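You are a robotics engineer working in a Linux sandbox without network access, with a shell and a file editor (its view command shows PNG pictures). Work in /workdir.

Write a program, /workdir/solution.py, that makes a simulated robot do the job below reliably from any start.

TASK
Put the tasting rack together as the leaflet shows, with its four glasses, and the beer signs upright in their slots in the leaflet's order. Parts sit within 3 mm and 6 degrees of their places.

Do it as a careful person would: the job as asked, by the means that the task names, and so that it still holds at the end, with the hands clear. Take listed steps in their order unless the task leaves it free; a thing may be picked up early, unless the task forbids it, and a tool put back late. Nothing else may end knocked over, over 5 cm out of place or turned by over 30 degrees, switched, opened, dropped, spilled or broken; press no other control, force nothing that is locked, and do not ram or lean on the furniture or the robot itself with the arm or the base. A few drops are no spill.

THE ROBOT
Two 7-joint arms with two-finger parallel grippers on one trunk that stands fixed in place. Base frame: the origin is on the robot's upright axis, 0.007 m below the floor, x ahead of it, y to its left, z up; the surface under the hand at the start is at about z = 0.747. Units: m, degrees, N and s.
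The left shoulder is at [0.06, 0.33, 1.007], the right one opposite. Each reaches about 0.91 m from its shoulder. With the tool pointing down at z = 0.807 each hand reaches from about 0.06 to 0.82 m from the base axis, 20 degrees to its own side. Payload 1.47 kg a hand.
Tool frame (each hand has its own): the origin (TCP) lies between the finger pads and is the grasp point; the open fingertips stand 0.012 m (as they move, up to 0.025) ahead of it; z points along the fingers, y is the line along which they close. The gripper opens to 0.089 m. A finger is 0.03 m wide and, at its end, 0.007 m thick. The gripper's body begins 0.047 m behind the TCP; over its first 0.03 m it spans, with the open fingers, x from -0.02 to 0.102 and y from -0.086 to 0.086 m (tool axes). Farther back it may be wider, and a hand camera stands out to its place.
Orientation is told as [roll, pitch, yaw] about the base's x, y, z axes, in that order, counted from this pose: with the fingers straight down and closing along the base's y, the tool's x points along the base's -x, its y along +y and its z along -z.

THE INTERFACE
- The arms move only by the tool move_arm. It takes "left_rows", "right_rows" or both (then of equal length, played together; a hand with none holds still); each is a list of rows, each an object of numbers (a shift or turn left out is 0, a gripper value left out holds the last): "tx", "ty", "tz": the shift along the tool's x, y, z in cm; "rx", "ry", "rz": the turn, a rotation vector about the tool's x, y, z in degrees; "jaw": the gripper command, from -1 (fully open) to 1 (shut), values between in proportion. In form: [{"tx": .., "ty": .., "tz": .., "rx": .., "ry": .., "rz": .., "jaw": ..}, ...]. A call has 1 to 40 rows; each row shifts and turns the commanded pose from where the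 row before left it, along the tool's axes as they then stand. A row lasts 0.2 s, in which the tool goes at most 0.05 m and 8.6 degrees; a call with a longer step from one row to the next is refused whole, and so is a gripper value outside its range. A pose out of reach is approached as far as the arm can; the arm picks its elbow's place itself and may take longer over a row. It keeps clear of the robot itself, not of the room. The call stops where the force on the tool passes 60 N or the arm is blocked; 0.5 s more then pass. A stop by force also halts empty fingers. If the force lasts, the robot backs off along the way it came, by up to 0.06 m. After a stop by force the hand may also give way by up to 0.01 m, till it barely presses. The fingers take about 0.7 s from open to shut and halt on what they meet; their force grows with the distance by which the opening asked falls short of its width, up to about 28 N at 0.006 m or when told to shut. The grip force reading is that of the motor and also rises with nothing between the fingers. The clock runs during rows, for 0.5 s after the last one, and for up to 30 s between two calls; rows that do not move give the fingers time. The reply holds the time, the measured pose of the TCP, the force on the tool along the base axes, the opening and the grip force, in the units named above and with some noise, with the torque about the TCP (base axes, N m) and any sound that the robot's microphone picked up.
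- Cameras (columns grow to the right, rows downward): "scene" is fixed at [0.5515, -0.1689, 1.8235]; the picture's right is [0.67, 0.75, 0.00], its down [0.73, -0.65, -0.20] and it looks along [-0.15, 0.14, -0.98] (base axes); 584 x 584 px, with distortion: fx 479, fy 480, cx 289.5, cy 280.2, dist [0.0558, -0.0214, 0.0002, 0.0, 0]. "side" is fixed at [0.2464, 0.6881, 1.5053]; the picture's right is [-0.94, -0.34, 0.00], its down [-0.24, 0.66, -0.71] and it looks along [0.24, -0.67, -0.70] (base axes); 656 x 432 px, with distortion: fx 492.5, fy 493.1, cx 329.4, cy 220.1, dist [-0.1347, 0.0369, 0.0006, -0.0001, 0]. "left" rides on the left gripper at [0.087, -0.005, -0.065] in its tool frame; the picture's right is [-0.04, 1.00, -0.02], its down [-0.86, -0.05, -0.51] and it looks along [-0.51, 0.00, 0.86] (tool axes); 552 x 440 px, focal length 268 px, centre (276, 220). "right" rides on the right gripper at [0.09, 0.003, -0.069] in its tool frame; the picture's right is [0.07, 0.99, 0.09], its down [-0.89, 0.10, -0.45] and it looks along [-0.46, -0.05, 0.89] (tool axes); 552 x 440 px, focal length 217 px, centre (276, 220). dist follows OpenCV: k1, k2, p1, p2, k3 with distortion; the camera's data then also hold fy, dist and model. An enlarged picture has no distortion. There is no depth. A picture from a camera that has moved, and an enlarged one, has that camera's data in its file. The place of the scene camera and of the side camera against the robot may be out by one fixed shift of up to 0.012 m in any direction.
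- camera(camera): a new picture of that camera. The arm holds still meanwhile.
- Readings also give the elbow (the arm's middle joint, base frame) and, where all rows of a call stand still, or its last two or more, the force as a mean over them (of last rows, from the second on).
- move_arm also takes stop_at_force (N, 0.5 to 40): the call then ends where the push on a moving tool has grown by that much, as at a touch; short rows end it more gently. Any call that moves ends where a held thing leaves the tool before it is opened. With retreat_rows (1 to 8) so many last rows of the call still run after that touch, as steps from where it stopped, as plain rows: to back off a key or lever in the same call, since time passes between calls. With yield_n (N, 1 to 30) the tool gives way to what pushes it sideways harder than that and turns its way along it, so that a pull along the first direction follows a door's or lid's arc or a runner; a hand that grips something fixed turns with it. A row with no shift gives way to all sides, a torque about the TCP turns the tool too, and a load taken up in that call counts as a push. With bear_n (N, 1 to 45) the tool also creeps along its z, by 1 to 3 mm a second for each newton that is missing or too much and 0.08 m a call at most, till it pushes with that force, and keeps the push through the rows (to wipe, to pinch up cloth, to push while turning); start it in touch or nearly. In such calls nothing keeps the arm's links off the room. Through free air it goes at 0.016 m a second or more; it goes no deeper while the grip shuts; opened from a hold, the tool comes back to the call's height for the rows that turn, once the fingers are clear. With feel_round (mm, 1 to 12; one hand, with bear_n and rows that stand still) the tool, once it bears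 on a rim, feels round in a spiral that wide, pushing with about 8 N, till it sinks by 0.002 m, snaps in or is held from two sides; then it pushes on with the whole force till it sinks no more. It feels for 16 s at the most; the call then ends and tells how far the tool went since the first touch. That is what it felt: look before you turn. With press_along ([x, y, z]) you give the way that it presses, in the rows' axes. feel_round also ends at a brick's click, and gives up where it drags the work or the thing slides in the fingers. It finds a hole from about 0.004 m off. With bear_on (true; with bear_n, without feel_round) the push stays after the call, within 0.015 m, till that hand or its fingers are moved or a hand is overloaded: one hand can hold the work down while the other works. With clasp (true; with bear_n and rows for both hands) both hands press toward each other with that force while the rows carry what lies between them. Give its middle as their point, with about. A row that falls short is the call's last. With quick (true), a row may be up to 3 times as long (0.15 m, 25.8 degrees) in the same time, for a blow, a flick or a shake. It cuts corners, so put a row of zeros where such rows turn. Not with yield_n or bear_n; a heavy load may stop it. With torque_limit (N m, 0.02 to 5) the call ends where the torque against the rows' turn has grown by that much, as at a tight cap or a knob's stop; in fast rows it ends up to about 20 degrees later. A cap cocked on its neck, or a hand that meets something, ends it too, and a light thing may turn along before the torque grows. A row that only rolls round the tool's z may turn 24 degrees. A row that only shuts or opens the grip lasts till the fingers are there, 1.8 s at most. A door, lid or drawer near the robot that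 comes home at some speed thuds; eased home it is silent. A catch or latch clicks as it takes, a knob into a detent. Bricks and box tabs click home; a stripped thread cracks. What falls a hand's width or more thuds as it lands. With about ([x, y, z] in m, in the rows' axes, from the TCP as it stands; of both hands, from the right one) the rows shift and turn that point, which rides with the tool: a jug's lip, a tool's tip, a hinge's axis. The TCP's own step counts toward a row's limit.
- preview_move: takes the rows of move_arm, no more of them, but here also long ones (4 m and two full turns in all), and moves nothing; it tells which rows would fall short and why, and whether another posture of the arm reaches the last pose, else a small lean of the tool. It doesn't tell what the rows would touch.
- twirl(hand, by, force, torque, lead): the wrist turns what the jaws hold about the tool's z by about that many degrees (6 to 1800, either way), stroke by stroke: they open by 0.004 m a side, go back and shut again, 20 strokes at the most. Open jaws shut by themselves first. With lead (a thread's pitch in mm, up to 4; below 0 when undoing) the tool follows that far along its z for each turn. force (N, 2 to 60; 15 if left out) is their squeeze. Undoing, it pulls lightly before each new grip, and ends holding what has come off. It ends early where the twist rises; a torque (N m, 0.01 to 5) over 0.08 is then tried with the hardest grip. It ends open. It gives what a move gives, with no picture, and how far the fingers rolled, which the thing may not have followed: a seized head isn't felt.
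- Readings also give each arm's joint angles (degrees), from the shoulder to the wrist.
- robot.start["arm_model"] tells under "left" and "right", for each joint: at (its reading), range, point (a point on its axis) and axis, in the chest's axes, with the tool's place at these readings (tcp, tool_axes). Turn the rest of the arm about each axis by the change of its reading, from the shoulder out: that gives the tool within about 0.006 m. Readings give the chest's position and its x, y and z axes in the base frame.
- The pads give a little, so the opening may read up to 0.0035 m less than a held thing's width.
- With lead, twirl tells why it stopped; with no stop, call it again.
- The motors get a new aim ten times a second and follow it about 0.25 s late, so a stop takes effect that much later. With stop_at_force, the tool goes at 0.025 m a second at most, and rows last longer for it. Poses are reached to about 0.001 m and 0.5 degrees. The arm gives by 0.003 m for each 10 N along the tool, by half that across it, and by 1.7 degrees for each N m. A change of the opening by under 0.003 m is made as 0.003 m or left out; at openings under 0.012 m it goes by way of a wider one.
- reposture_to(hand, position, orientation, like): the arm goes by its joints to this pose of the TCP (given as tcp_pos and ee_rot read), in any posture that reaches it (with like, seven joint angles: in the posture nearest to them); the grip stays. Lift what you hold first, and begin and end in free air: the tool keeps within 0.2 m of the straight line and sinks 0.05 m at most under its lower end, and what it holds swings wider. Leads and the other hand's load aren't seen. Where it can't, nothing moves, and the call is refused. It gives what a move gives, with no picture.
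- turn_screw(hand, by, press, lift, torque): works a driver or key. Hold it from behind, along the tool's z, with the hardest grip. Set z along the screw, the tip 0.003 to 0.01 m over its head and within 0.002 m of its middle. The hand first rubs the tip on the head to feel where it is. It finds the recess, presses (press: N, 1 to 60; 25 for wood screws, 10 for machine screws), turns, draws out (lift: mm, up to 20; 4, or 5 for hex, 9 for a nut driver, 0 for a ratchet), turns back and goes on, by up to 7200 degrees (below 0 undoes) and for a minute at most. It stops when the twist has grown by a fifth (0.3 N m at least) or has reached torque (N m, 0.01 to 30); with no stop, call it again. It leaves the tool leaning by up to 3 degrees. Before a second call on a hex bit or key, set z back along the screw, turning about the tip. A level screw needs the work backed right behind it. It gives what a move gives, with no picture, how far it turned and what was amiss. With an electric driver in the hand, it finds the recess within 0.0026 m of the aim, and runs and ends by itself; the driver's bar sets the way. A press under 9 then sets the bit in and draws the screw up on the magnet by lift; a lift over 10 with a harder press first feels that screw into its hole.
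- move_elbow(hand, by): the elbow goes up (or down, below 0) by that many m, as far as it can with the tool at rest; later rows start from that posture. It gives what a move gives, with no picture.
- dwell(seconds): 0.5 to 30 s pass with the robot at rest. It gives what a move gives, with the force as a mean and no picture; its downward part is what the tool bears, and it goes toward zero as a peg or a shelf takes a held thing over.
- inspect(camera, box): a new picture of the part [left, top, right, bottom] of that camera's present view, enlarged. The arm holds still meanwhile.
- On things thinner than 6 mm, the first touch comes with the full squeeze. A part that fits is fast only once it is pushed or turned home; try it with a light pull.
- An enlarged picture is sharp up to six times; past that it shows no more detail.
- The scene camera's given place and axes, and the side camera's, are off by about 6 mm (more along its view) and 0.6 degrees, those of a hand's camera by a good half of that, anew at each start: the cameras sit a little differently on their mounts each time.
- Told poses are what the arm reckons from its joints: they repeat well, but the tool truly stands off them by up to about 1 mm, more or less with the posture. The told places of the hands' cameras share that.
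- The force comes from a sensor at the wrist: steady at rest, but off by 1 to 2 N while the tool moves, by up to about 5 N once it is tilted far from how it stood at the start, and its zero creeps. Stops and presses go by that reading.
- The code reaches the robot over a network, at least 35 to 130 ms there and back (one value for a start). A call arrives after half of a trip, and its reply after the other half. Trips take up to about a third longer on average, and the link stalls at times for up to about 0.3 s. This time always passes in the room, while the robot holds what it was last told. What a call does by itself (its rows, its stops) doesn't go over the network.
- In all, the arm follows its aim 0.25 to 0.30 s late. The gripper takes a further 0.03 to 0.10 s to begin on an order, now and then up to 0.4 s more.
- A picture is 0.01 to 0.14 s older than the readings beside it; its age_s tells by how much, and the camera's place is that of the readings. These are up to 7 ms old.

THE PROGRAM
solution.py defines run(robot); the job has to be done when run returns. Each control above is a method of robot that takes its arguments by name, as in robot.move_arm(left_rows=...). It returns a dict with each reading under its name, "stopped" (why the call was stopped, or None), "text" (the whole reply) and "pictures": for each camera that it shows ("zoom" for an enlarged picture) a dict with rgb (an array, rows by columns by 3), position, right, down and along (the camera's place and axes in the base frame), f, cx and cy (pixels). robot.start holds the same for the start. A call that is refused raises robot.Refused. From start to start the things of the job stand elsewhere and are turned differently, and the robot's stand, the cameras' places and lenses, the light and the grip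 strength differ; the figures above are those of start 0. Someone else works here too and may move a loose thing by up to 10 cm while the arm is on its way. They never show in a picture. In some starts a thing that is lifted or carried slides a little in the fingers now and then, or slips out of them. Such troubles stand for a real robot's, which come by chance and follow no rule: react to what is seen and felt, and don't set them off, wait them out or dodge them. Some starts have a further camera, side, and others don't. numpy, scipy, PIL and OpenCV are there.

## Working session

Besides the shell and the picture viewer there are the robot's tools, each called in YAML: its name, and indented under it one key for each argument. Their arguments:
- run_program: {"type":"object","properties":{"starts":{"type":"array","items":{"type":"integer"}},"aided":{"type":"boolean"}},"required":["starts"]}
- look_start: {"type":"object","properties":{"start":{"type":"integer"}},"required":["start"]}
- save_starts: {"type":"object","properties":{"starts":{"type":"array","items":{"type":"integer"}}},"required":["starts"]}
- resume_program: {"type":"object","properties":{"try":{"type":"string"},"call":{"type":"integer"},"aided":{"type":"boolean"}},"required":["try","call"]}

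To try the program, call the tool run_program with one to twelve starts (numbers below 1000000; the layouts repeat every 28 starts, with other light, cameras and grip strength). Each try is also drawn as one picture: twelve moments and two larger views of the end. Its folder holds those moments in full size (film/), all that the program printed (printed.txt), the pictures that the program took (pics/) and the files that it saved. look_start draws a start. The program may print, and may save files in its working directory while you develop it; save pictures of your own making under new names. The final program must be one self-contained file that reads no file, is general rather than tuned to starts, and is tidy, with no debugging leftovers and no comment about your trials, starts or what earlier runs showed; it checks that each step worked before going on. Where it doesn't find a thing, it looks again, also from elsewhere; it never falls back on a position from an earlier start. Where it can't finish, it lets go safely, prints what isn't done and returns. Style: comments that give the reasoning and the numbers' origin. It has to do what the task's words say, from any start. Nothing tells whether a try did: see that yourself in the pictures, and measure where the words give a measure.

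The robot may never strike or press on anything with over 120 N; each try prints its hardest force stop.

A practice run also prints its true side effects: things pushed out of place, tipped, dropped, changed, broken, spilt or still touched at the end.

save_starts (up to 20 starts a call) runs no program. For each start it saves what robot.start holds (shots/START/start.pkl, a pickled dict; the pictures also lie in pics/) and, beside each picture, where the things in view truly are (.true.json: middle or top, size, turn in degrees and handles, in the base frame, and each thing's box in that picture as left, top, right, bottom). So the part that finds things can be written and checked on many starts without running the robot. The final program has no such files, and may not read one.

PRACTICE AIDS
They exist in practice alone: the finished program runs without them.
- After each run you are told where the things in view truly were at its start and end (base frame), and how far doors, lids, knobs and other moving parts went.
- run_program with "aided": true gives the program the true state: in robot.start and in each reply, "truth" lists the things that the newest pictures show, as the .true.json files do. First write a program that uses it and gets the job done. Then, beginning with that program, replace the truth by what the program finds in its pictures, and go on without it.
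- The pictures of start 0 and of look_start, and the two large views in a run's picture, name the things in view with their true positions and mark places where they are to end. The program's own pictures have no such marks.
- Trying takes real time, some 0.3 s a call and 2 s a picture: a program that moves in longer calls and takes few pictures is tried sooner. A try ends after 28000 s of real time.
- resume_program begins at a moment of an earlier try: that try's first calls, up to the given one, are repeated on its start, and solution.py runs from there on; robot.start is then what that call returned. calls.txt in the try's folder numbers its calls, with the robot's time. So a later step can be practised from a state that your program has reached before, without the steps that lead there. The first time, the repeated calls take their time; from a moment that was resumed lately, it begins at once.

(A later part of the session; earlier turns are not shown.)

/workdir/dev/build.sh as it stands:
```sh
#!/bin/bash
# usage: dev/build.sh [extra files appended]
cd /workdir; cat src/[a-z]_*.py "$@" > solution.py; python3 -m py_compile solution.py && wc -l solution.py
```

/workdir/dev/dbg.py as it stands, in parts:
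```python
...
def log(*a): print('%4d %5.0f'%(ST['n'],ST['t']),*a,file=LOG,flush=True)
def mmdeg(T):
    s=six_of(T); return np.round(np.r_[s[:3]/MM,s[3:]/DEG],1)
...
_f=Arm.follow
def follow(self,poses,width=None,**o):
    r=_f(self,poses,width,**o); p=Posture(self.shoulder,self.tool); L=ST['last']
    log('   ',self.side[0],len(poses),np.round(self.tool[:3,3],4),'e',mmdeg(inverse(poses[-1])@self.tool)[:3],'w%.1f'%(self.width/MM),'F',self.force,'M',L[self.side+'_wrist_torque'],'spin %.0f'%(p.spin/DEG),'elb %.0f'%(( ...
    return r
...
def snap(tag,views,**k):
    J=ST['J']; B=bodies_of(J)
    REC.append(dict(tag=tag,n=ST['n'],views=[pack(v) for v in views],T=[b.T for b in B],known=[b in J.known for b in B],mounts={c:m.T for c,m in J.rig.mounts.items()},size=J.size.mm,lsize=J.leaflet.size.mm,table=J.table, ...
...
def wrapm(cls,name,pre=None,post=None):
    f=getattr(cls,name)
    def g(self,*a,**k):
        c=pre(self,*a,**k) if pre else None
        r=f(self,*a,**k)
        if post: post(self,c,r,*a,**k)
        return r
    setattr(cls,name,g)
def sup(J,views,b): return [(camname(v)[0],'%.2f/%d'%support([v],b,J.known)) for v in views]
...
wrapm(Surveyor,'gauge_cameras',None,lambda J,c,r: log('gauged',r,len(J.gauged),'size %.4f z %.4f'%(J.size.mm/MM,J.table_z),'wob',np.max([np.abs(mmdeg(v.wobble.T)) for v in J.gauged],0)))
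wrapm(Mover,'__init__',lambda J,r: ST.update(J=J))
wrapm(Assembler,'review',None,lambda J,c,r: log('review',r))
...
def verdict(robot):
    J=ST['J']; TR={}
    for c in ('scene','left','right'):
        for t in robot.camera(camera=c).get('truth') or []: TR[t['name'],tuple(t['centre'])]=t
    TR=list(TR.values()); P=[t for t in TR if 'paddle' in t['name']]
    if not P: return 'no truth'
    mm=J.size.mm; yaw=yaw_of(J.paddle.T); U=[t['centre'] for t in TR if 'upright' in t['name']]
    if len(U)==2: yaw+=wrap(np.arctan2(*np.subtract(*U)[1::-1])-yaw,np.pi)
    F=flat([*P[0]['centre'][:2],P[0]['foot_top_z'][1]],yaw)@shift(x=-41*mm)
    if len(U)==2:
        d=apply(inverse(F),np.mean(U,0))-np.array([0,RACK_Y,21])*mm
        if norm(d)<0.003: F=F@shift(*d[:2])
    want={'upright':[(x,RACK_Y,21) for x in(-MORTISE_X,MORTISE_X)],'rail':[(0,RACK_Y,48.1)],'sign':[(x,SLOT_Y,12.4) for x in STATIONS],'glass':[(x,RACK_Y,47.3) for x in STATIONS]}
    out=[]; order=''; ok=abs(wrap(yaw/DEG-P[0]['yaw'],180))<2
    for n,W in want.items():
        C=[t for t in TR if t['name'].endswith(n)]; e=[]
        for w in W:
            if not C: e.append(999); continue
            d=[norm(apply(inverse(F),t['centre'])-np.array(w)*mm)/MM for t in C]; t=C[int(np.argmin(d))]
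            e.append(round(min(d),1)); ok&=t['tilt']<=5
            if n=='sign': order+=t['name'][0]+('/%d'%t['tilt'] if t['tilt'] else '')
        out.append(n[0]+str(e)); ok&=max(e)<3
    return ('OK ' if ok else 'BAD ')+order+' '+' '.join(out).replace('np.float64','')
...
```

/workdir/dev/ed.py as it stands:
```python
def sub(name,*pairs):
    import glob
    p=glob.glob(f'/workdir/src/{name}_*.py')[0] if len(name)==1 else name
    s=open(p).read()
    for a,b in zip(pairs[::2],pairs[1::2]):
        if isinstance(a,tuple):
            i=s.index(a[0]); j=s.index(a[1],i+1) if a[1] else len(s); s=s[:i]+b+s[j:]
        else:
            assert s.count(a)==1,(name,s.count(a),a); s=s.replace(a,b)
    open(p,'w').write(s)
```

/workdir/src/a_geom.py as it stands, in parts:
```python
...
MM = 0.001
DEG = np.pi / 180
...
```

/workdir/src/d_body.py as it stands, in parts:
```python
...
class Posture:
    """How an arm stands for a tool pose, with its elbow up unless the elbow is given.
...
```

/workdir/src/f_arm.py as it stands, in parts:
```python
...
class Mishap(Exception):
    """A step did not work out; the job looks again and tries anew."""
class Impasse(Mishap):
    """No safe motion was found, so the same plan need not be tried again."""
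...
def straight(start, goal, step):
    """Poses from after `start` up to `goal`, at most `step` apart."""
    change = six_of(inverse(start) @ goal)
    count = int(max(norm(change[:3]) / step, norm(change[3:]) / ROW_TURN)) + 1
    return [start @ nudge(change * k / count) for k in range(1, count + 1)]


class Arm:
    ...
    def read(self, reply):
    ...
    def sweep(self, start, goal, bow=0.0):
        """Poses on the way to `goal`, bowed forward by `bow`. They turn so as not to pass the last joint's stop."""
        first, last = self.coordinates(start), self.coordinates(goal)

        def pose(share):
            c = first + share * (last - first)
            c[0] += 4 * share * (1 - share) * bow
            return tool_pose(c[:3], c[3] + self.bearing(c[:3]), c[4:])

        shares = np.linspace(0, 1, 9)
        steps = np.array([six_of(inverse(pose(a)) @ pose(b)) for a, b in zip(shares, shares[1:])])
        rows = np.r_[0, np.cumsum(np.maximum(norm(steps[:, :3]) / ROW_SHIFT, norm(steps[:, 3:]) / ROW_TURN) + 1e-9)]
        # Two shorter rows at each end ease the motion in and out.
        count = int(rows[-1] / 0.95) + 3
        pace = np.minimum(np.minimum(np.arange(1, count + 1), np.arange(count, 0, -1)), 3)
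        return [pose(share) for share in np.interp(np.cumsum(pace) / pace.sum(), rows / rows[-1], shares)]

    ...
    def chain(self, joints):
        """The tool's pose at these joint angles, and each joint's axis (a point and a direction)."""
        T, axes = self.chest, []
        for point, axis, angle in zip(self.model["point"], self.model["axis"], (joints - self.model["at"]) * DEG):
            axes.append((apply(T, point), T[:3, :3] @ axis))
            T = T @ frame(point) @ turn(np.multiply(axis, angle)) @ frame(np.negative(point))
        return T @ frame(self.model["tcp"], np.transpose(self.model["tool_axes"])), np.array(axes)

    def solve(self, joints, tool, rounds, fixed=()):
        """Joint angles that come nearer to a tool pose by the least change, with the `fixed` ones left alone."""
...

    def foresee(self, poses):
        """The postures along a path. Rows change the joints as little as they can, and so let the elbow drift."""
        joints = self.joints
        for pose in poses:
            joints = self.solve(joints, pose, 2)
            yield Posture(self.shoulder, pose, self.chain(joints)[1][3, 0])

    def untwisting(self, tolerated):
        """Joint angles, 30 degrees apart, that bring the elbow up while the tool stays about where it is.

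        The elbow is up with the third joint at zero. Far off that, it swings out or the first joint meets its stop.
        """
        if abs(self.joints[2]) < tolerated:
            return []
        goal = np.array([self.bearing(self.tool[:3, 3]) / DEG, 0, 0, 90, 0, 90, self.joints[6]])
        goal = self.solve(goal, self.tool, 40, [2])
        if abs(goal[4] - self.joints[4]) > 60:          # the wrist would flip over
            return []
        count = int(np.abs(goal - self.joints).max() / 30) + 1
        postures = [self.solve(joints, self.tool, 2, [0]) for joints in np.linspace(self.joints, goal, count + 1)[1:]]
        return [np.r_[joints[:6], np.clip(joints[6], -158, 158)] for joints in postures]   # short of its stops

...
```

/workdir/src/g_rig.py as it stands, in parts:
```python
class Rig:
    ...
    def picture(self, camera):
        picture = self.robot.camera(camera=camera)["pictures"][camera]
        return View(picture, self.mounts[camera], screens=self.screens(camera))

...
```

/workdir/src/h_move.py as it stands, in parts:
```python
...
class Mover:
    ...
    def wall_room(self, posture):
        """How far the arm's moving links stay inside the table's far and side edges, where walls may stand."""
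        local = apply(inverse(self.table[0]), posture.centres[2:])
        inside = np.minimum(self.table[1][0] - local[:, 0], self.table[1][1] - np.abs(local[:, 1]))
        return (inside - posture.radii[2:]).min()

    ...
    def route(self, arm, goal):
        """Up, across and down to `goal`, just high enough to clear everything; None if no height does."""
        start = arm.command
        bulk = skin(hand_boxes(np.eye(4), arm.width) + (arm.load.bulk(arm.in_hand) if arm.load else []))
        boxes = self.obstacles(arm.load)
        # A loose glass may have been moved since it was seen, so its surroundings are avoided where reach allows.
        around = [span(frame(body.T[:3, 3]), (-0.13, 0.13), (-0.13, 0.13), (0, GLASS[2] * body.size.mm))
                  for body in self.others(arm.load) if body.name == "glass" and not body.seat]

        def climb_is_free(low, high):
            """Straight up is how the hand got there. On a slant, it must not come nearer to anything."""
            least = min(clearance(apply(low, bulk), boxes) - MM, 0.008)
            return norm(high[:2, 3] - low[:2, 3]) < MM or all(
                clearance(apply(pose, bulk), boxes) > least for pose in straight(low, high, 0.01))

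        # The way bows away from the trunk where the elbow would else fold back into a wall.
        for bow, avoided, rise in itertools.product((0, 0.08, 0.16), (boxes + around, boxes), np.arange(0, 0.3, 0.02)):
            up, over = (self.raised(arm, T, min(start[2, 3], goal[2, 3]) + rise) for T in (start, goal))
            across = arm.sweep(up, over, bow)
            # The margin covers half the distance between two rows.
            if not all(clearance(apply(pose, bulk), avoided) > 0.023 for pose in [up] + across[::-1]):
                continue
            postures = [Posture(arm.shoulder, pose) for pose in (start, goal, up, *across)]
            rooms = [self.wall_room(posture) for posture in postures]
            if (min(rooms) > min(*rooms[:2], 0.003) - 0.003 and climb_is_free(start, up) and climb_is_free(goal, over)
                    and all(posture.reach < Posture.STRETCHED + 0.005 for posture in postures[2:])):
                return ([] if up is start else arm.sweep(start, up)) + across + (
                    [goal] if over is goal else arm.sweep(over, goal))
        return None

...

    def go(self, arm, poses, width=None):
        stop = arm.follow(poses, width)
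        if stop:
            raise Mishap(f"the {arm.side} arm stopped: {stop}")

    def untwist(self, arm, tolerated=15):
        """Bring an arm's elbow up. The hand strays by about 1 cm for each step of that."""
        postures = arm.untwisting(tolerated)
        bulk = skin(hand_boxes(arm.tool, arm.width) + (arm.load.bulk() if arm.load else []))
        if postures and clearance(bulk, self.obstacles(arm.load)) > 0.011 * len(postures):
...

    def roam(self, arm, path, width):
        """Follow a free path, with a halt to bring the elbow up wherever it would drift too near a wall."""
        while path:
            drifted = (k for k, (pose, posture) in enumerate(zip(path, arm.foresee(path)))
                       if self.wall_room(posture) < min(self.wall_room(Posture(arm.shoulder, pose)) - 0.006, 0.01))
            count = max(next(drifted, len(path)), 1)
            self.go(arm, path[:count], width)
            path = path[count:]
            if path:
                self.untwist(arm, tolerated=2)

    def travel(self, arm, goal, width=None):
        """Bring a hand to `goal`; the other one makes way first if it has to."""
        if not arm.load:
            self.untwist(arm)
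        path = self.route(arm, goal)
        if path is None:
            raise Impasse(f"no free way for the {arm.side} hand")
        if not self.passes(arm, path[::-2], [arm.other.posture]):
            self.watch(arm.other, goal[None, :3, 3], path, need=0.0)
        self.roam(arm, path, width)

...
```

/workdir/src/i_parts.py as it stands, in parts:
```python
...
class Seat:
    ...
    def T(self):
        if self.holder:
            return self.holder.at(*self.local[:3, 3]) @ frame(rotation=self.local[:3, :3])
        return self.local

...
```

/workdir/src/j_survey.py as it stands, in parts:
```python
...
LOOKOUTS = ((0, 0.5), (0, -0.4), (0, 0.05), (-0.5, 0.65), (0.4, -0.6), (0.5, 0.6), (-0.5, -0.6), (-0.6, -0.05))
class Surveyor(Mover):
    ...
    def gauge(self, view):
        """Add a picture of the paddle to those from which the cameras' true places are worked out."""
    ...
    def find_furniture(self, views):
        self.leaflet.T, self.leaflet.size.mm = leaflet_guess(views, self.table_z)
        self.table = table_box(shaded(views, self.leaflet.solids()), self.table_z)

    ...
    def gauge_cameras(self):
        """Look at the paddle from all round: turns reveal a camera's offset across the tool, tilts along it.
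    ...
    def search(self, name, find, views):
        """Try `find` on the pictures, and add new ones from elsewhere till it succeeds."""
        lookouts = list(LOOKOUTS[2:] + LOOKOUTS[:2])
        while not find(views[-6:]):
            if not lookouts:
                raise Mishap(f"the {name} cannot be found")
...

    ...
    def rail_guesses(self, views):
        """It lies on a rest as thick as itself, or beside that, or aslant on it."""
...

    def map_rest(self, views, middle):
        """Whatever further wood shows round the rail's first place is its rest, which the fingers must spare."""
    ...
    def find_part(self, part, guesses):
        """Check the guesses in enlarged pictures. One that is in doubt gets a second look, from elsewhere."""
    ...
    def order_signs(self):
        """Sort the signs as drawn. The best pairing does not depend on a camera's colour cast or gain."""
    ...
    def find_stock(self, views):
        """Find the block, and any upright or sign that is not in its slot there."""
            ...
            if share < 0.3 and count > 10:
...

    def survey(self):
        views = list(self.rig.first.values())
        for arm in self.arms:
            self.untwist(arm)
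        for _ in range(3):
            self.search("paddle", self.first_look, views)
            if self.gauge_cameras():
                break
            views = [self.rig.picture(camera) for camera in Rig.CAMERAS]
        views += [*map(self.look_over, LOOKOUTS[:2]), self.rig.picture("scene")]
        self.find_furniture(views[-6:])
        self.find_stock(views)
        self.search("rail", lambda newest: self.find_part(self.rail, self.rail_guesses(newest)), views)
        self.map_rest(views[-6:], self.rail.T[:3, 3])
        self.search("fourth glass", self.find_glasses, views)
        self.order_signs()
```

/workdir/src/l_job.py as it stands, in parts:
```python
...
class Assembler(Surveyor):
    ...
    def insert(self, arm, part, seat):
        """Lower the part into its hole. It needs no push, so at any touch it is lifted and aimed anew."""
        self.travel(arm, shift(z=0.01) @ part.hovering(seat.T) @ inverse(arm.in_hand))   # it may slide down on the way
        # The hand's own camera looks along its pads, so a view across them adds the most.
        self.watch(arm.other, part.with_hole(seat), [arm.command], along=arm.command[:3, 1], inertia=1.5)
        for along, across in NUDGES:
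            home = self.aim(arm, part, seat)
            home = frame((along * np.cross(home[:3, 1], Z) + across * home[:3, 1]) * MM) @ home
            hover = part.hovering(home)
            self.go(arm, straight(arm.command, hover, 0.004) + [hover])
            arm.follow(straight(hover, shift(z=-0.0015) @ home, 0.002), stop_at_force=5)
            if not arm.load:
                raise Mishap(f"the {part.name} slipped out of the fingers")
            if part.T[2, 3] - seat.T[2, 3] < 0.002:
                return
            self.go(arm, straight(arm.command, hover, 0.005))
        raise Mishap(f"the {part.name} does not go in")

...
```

```bash
cd /workdir && cat > /tmp/e.py <<'E'
exec(open('/workdir/dev/ed.py').read())
sub('f','''"""Poses on the way to `goal`, bowed forward by `bow`. They turn so as not to pass the last joint's stop."""''',
'''"""Poses on the way to `goal`, which turn so as not to pass the last joint's stop.

        With a `bow` of 1, the middle of the way lies 16 cm further forward, and the fingers point down there.
        """''',
'''            c[0] += 4 * share * (1 - share) * bow
''','''            c += 4 * share * (1 - share) * bow * np.r_[0.16, 0, 0, 0, -c[4:]]
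''',
('    def foresee','    def untwisting'),'''    def foresee(self, poses):
        """The joint angles along a path. Rows change them as little as they can, and so let the elbow drift."""
        joints = self.joints
        for pose in poses:
            joints = self.solve(joints, pose, 2)
            yield joints

''')
sub('h','''        # The way bows away from the trunk where the elbow would else fold back into a wall.
        for bow, avoided, rise in itertools.product((0, 0.08, 0.16),''','''        # The way bows where the elbow would else fold back into a wall, or swing out as the wrist comes straight.
        for bow, avoided, rise in itertools.product((0, 0.5, 1),''',
('            rooms = [self.wall_room','                return ([] if up'),'''            rooms, bends = zip(*((self.wall_room(posture), posture.bend) for posture in postures))
            if (min(rooms) > min(*rooms[:2], 0.003) - 0.003 and min(bends) > min(*bends[:2], 28 * DEG) - 7 * DEG
                    and all(posture.reach < Posture.STRETCHED + 0.005 for posture in postures[2:])
                    and climb_is_free(start, up) and climb_is_free(goal, over)):
''',
('    def go(','    def untwist'),'''    def go(self, arm, poses, width=None):
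        load = arm.load
        stop = arm.follow(poses, width)
        if load and not arm.load:
            raise Mishap(f"the {load.name} slipped out of the fingers")
        if stop:
            raise Impasse(f"the {arm.side} arm stopped: {stop}")

''',
('    def roam(','    def travel'),'''    def roam(self, arm, path, width):
        """Follow a free path, with a halt to bring the elbow up wherever it would drift far, or too near a wall."""
        def drifted(pose, joints):
            room, best = (self.wall_room(Posture(arm.shoulder, pose, elbow))
                          for elbow in (arm.chain(joints)[1][3, 0], None))
            return room < min(best - 0.006, 0.01) or abs(joints[2]) > max(abs(arm.joints[2]) + 20, 40)

        while path:
            count = next((k for k, far in enumerate(map(drifted, path, arm.foresee(path))) if far and k), len(path))
            self.go(arm, path[:count], width)
            path = path[count:]
            if path:
                self.untwist(arm, tolerated=2)

''')
sub('j',('    def survey(',None),'''    def gauge_scene(self, views):
        """The arms may have hidden the paddle from the scene camera so far. The last picture is that camera's."""
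        self.gauge(views[-1])
        return any(view.mount is views[-1].mount for view in self.gauged)

    def survey(self):
        views = list(self.rig.first.values())
        for arm in self.arms:
            self.untwist(arm)
        for _ in range(3):
            self.search("paddle", self.first_look, views)
            agreed = self.gauge_cameras()
            views = (views if agreed else []) + [*map(self.look_over, LOOKOUTS[:2]), self.rig.picture("scene")]
            if agreed:
                break
        self.search("paddle", self.gauge_scene, views)
        self.find_furniture(views[-6:])
        self.find_stock(views)
        self.search("rail", lambda newest: self.find_part(self.rail, self.rail_guesses(newest)), views)
        self.map_rest(views[-6:], self.rail.T[:3, 3])
        self.search("fourth glass", self.find_glasses, views)
        self.order_signs()
''')
sub('dev/dbg.py',"    r=_f(self,poses,width,**o); p=","    if not poses: return None\n    r=_f(self,poses,width,**o); p=","'j3 %.0f'%self.joints[2]","'j3 %.0f j6 %.0f'%(self.joints[2],self.joints[5])",
"ok&=t['tilt']<=5","ok&=t['tilt']<=5 or (n in('upright','rail') and t['tilt']>=175)",
"wrapm(Mover,'__init__'","wrapm(Surveyor,'gauge',lambda J,v:snap('gauge',[v]),lambda J,c,r,v: log('  gauge#%d'%(len(REC)-1),r,sup(J,[v],J.paddle),mmdeg(v.wobble.T),mmdeg(v.mount.T),'size %.4f z %.4f'%(J.size.mm/MM,J.table_z)))\nwrapm(Mover,'__init__'")
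E
python3 /tmp/e.py; (python3 dev/t8.py 0 14 > /tmp/o0 & python3 dev/t8.py 14 28 > /tmp/o1; wait); cat /tmp/o0 /tmp/o1 | cut -c1-200
```

```text
0 uR:1.6 uR:1.0 rR:1.4 sR:1.7 sR:2.0 sR:1.2 sR:1.3 gR:1.0 gL:1.4 gL:0.8 gL:1.3 4s
1 uR:1.8 uR12/-12:1.3 rL:1.3 sR:1.8 sR:1.5 sR:1.9 sR:1.4 gL53/-12:1.3 gL:1.0 gL:1.2 gL:1.6 4s
2 uR:1.8 uR:1.0 rR:2.0 sR:1.7 sR:1.5 sR:1.3 sR:1.5 gL:1.5 gL51/-12:1.6 gL:1.3 gL51/12:2.1 4s
3 uR62/24:5.3 uR:1.2 rL:1.4 sR49/-12:4.4 sR:2.3 sR:2.2 sR:1.7 gL:0.9 gL:1.3 gL56/24:3.2 gL56/24:4.0 3s
4 uL:3.0 uR:1.1 rR:2.4 sL45/0:3.0 sR:2.3 sR:1.8 sR:1.6 gL51/12:2.2 gL:0.9 gL:1.2 gL:1.3 4s
5 uR:2.0 uR:1.3 rR:1.7 sR:2.2 sR:1.7 sR:1.3 sR:1.5 gL:1.2 gL51/-12:2.0 gL51/-12:1.7 gL:1.2 4s
6 uL12/12:4.6 uR:1.2 rL:1.2 sL:2.7 sR:2.6 sR:2.1 sR:1.8 gL:0.9 gL:1.1 gL:1.0 gL55/-12:1.8 4s
7 uR:4.3>paddle uL55/0:1.8 uR11/12:2.2 rL:1.4 sR4/12:4.1 sR:2.9 sR:3.2 sR:2.0 gL:1.0 gL:1.1 gL:0.9 gL:1.0 5s
8 uR11/-12:2.2 uR:1.0 rR:1.4 sR5/-12:3.4 sR:1.9 sR46/-12:3.6 sR:1.4 gL:1.3 gL:1.2 gL:1.2 gL:1.6 4s
9 uR62/24:4.9 uR:1.4 rL:1.4 sR:2.8 sR:2.3 sR:2.7 sR:1.5 gL:1.0 gL:1.2 gL:0.8 gL:1.0 4s
10 uR60/24:4.7 uR:1.0 rL:1.4 sR:2.7 sR:2.8 sR:1.6 sR:1.6 gL:1.0 gL:0.9 gL:1.1 gL:1.4 4s
11 uR54/24:3.9 uR:1.2 rL27/10:3.0 sR:2.6 sR:1.7 sR:1.5 sR:1.5 gL49/12:2.0 gL:1.1 gL:0.9 gL:1.5 4s
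12 uR:2.1 uR12/-12:1.7 rR:1.7 sR:2.5 sR:2.0 sR:1.6 sR:2.3 gL56/-12:1.8 gL56/-12:1.8 gL:1.1 gL:1.0 4s
13 uL:2.5 uR:1.4 rL28/-10:5.1 sL:2.4 sL:2.4 sR:2.1 sR:1.9 gL52/-12:1.3 gL:1.3 gL:1.2 gL:1.1 3s
14 uL11/-24:4.7 uR:1.5 rL:1.4 sR:3.5 sR:2.5 sR:2.5 sR:1.7 gL:1.2 gL:0.9 gL:0.9 gL:1.3 4s
15 uR12/12:3.1 uR:1.4 rL:1.3 sR:2.3 sR:2.2 sR:1.6 sR:1.5 gL:1.0 gL:1.0 gL55/-12:1.4 gL:1.1 4s
16 uR:1.8 uR:1.3 rL:1.4 sR:1.9 sR:1.7 sR:1.5 sR:1.3 gL:1.3 gL53/-12:1.4 gL:1.1 gL:1.6 4s
17 uR55/12:3.1 uR:1.1 rL:1.4 sR:2.1 sR:1.8 sR:1.6 sR:1.2 gL:0.9 gL:1.3 gL:0.9 gL:1.1 4s
18 uR59/0:2.5 uR12/12:3.1 rR28/10:3.0 sR47/12:3.4 sR:1.6 sR47/12:4.7 sR:1.5 gL53/12:2.5 gL53/-12:1.9 gL:1.2 gL:1.1 3s
19 uR:1.7 uR:1.2 rR28/10:5.1 sR:1.6 sR:1.4 sR:1.3 sR:1.5 gL:1.1 gL:1.3 gL:1.1 gL52/12:2.5 4s
20 uR12/-12:3.0 uR:1.2 rR:1.7 sR:1.8 sR:1.6 sR:1.5 sR:1.3 gL54/12:2.6 gL:1.1 gL:1.1 gL:1.4 4s
21 uR:3.0 uR:1.2 rL:1.4 sR:2.2 sR:2.0 sR:1.6 sR:1.7 gL:0.9 gL:1.2 gL:1.2 gL56/-12:1.7 4s
22 uR:2.3 uR:1.0 rL:1.1 sR:2.1 sR:1.9 sR:1.7 sR:1.5 gL:1.2 gL:0.9 gL54/-12:1.7 gL:1.4 4s
23 uR11/-12:2.9 uR11/-24:2.3 rL:1.2 sL:2.5 sL:2.2 sL:2.2 sR:1.6 gL:1.4 gL:0.9 gL:1.3 gL:1.1 4s
24 uR11/12:3.4 uR:1.4 rR:2.8 sR45/12:4.2 sR:2.0 sR:1.6 sR45/12:5.0 gL:1.4 gL:1.8 gL51/-12:1.5 gL:1.0 4s
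25 uR:3.4>paddle uL:1.5 uR:1.2 rL60/0:2.2 sR:4.0>paddle sL:1.5 sR5/12:3.9 sR:1.8 sR:1.4 gL54/36:4.9 gL:1.1 gL:1.1 gL54/12:2.3 5s
26 uR:2.7 uR:1.3 rL:1.3 sR:2.4 sR:2.1 sR:1.9 sR:1.7 gL:1.3 gL55/-12:1.3 gL:1.0 gL:0.9 4s
27 uR11/12:3.3 uR:1.4 rR54/0:3.4 sR:2.0 sR:1.7 sR:1.4 sR:1.4 gL:1.1 gL:0.9 gL:1.2 gR:1.1 4s
```

```bash
cd /workdir && awk '$1>=299 && $1<=352' runs/021_start39/log.txt | grep -v guess | sed -E 's/ +/ /g; s/array//g; s/M \[[^]]*\]//; s/spin.*gap [0-9]*//' | cut -c1-170 | head -48
```

```text
 299 564 paddle#73 [-0.4 -0.2 -0. ] [('l', '0.83/106'), ('r', '0.95/79')] [([0.5, 0. , 0.6]), ([-0.2, 0.7, -0.4])]
 299 564 measure#74 glass [ 0.3 0.7 -0.1 0. -0.2 -0. ] [('l', '0.92/104'), ('r', '0.79/88')] [ 0.5 -0.6 -0.6]
 299 564 SITS glass [-0.1 -0.4 0.1 -0.1 -0. 0.1] True
 299 564 PLAN glass 1.46 left w49 (60, 0, 0) [ 0. 0. 85.] from [0.65 0.394 0.745] to [ 0.551 -0.04 0.761] paddle 
 300 567 r 5 [ 0.693 -0.181 0.934] e [-0. -0.6 0.2] w88.4 F [0.1 0.2 0.2]   
 301 568 repost l [ 56.082 27.447 -24.398 95.235 -0.446 57.6 81.07 ] [ 55.2 27.4 -23.2 95.1 -1.3 57.8 81.7] [0.561 0.016 0.9 ]
 302 570 repost l [ 35.864 25.522 0. 94.974 -13.38 58.662 89.266] [ 36.2 25.6 -0.4 94.8 -13. 58.8 89.1] [0.561 0.016 0.9 ]
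 303 576 l 27 [0.65 0.394 0.874] e [-0.5 0.2 0.3] w88.4 F [0. 0.4 0.3]   
 304 576 measure#75 glass [ 0.5 0.5 -0. 0. 0. 0. ] [('l', '0.97/100')] [ 0. 0.2 -0.5]
 305 578 l 4 [0.651 0.394 0.875] e [-0.3 -0.5 -1.3] w69.5 F [0.1 0.1 0.3]   
 306 581 l 12 [0.65 0.394 0.83 ] e [-0.3 -0.4 -0.5] w69.5 F [0.2 0. 0.3]   {'stop_at_force': 6} 
 307 582 l 3 [0.65 0.394 0.829] e [ 0. -0.1 0. ] w47.6 F [0.1 0.2 0.3]   
 308 585 l 8 [0.65 0.395 0.869] e [-0.6 0.2 -0.8] w47.6 F [ 0. 0.2 -0.9]   {'stop_at_force': 20} 
 309 590 l 22 [ 0.551 -0.039 0.914] e [-0.6 0.8 0.3] w47.6 F [ 0.2 0.3 -0.4]   
 311 590 paddle#76 [ 0.4 -0.3 0.1] [('l', '0.96/54'), ('r', '0.88/73')] [([-0.3, -0.3, 0. ]), ([-0.2, 0.6, -0.4])]
 311 590 measure#77 glass [-0.6 -3.7 16.4 -1.4 0.6 0. ] [('l', '0.62/96'), ('r', '0.88/26')] [ 0.4 -0.9 0.5]
 312 593 l 8 [ 0.551 -0.039 0.888] e [ 0.7 -0.4 -0.6] w47.6 F [ 0. 0.2 -0.3]   
 313 600 l 30 [ 0.552 -0.041 0.833] e [ 1. -1.5 -5.2] w47.6 F [ 0.3 -0.2 0.6]   {'stop_at_force': 5} stopped in row 30 (left hand): the force on the tool changed by as mu
 314 602 l 11 [ 0.551 -0.039 0.888] e [ 0.8 0.3 -0.2] w47.6 F [ 0.2 0. -0.7]   
 316 602 paddle#78 [0.3 0.4 0.1] [('l', '0.98/54'), ('r', '0.86/71')] [([-0.3, -0.2, 0. ]), ([-0.3, 0.7, -0.3])]
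 316 602 measure#79 glass [ 0.2 0.2 -1.4 -0.1 0.1 -0. ] [('l', '0.70/96'), ('r', '0.82/46')] [ 0.5 -0.5 0.2]
 317 604 l 2 [ 0.552 -0.039 0.889] e [-0.4 0.2 0. ] w47.6 F [ 0.1 0. -0.6]   
 318 611 l 30 [ 0.551 -0.04 0.833] e [ 0.6 -0.6 -3.8] w47.6 F [0. 0.1 0.8]   {'stop_at_force': 5} stopped in row 30 (left hand): the force on the tool changed by as muc 
 319 614 l 12 [ 0.55 -0.04 0.89] e [ 0.9 0.6 -0.7] w47.6 F [ 0. -0.1 -0.6]   
 321 614 paddle#80 [0.3 0.4 0.1] [('l', '0.96/57'), ('r', '0.88/73')] [([-0.4, -0.4, 0. ]), ([-0.2, 0.6, -0.3])]
 321 614 measure#81 glass [-0. 0.2 0. -0.1 0. 0. ] [('l', '0.67/96'), ('r', '0.89/42')] [ 0.3 -0.8 0.1]
 322 616 l 2 [ 0.553 -0.039 0.889] e [-0. 0.2 -0.1] w47.6 F [-0.2 0.1 -0.5]   
 323 622 l 30 [ 0.553 -0.04 0.834] e [ 0.6 -0.5 -4.2] w47.6 F [0.3 0.6 0.8]   {'stop_at_force': 5} stopped in row 30 (left hand): the force on the tool changed by as muc 
 324 626 l 12 [ 0.551 -0.038 0.889] e [0.9 1.6 0.2] w47.6 F [ 0.1 0.1 -0.7]   
 326 626 paddle#82 [0.3 0.3 0.1] [('l', '0.96/60'), ('r', '0.87/72')] [([-0.4, -0.2, 0. ]), ([-0.3, 0.7, -0.3])]
 326 626 measure#83 glass [ 0.2 -0.1 0. 0.1 -0.1 0. ] [('l', '0.77/96'), ('r', '0.82/43')] [-0.1 -1. 0.2]
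 327 627 l 2 [ 0.551 -0.041 0.889] e [-0.2 0.4 0.2] w47.6 F [ 0.2 0.1 -0.4]   
 328 634 l 30 [ 0.551 -0.042 0.834] e [ 0.7 -0.4 -3.9] w47.6 F [0. 0.7 1.3]   {'stop_at_force': 5} stopped in row 30 (left hand): the force on the tool changed by as muc 
 329 637 l 12 [ 0.55 -0.04 0.889] e [0.4 1.4 0.5] w47.6 F [ 0. 0.3 -0.5]   
 331 637 paddle#84 [ 0.2 -0.1 0. ] [('l', '0.96/59'), ('r', '0.88/71')] [([-0.4, -0.1, 0.2]), ([-0.2, 0.7, -0.3])]
 331 637 measure#85 glass [-0.4 -0. 0.1 -0.1 0. -0. ] [('l', '0.66/98'), ('r', '0.87/44')] [-0.4 -0.7 -0.1]
 332 639 l 2 [ 0.551 -0.04 0.889] e [ 0.7 0.1 -0. ] w47.6 F [ 0.1 0.1 -0.6]   
 333 646 l 30 [ 0.551 -0.04 0.834] e [ 0.7 -0.2 -4.3] w47.6 F [0.7 0.1 0.8]   {'stop_at_force': 5} stopped in row 30 (left hand): the force on the tool changed by as muc 
 334 649 l 12 [ 0.551 -0.04 0.89 ] e [ 0.3 0.2 -0.4] w47.6 F [ 0.1 0.1 -0.5]   
 336 649 paddle#86 [ 0.3 0.2 -0.2] [('l', '1.00/54'), ('r', '0.91/72')] [([-0.4, -0.2, -0.1]), ([-0.2, 0.6, -0.3])]
 336 649 measure#87 glass [ 0. -0.1 -0.1 0. 0. 0. ] [('l', '0.74/96'), ('r', '0.86/42')] [ 0. -1.4 -0.3]
 337 650 l 2 [ 0.553 -0.041 0.888] e [0.3 0.2 0.9] w47.6 F [ 0. -0.1 -0.6]   
 338 657 l 30 [ 0.553 -0.042 0.833] e [ 0.7 -0.3 -3.8] w47.6 F [ 0.2 -0.7 0.7]   {'stop_at_force': 5} stopped in row 30 (left hand): the force on the tool changed by as m
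 339 660 l 12 [ 0.553 -0.042 0.89 ] e [ 0.4 0.1 -0.5] w47.6 F [ 0.1 -0.1 -0.7]   
 341 660 paddle#88 [0.1 0.1 0.1] [('l', '0.95/52'), ('r', '0.87/71')] [([-0.4, -0.2, -0. ]), ([-0.3, 0.8, -0.2])]
 341 660 measure#89 glass [-0.3 0.1 -0. -0. -0. -0. ] [('l', '0.67/98'), ('r', '0.82/44')] [ 0. -1. -0.1]
 342 662 l 2 [ 0.554 -0.039 0.889] e [ 0.5 0.3 -0.1] w47.6 F [ 0. 0. -0.5]   
 343 669 l 30 [ 0.554 -0.04 0.834] e [ 1.2 -0.4 -4.1] w47.6 F [-0.1 0.2 1.4]   {'stop_at_force': 5} stopped in row 30 (left hand): the force on the tool changed by as muc
```

```bash
cd /workdir && cat > /tmp/e.py <<'E'
exec(open('/workdir/dev/ed.py').read())
sub('l','''            if part.T[2, 3] - seat.T[2, 3] < 0.002:
                return
            self.go(arm, straight(arm.command, hover, 0.005))
''','''            missing, depth = part.T[2, 3] - seat.T[2, 3], part.DEPTH * self.size.mm
            if missing < min(0.3 * depth, 0.005):       # the hole guides it from there
                return
            self.go(arm, straight(arm.command, hover, 0.005))
            if missing < 0.5 * depth:                   # the aim was right, so the hold is what is wrong
                break
''')
E
python3 /tmp/e.py; dev/build.sh dev/dbg.py
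```

```text
2618 solution.py
```

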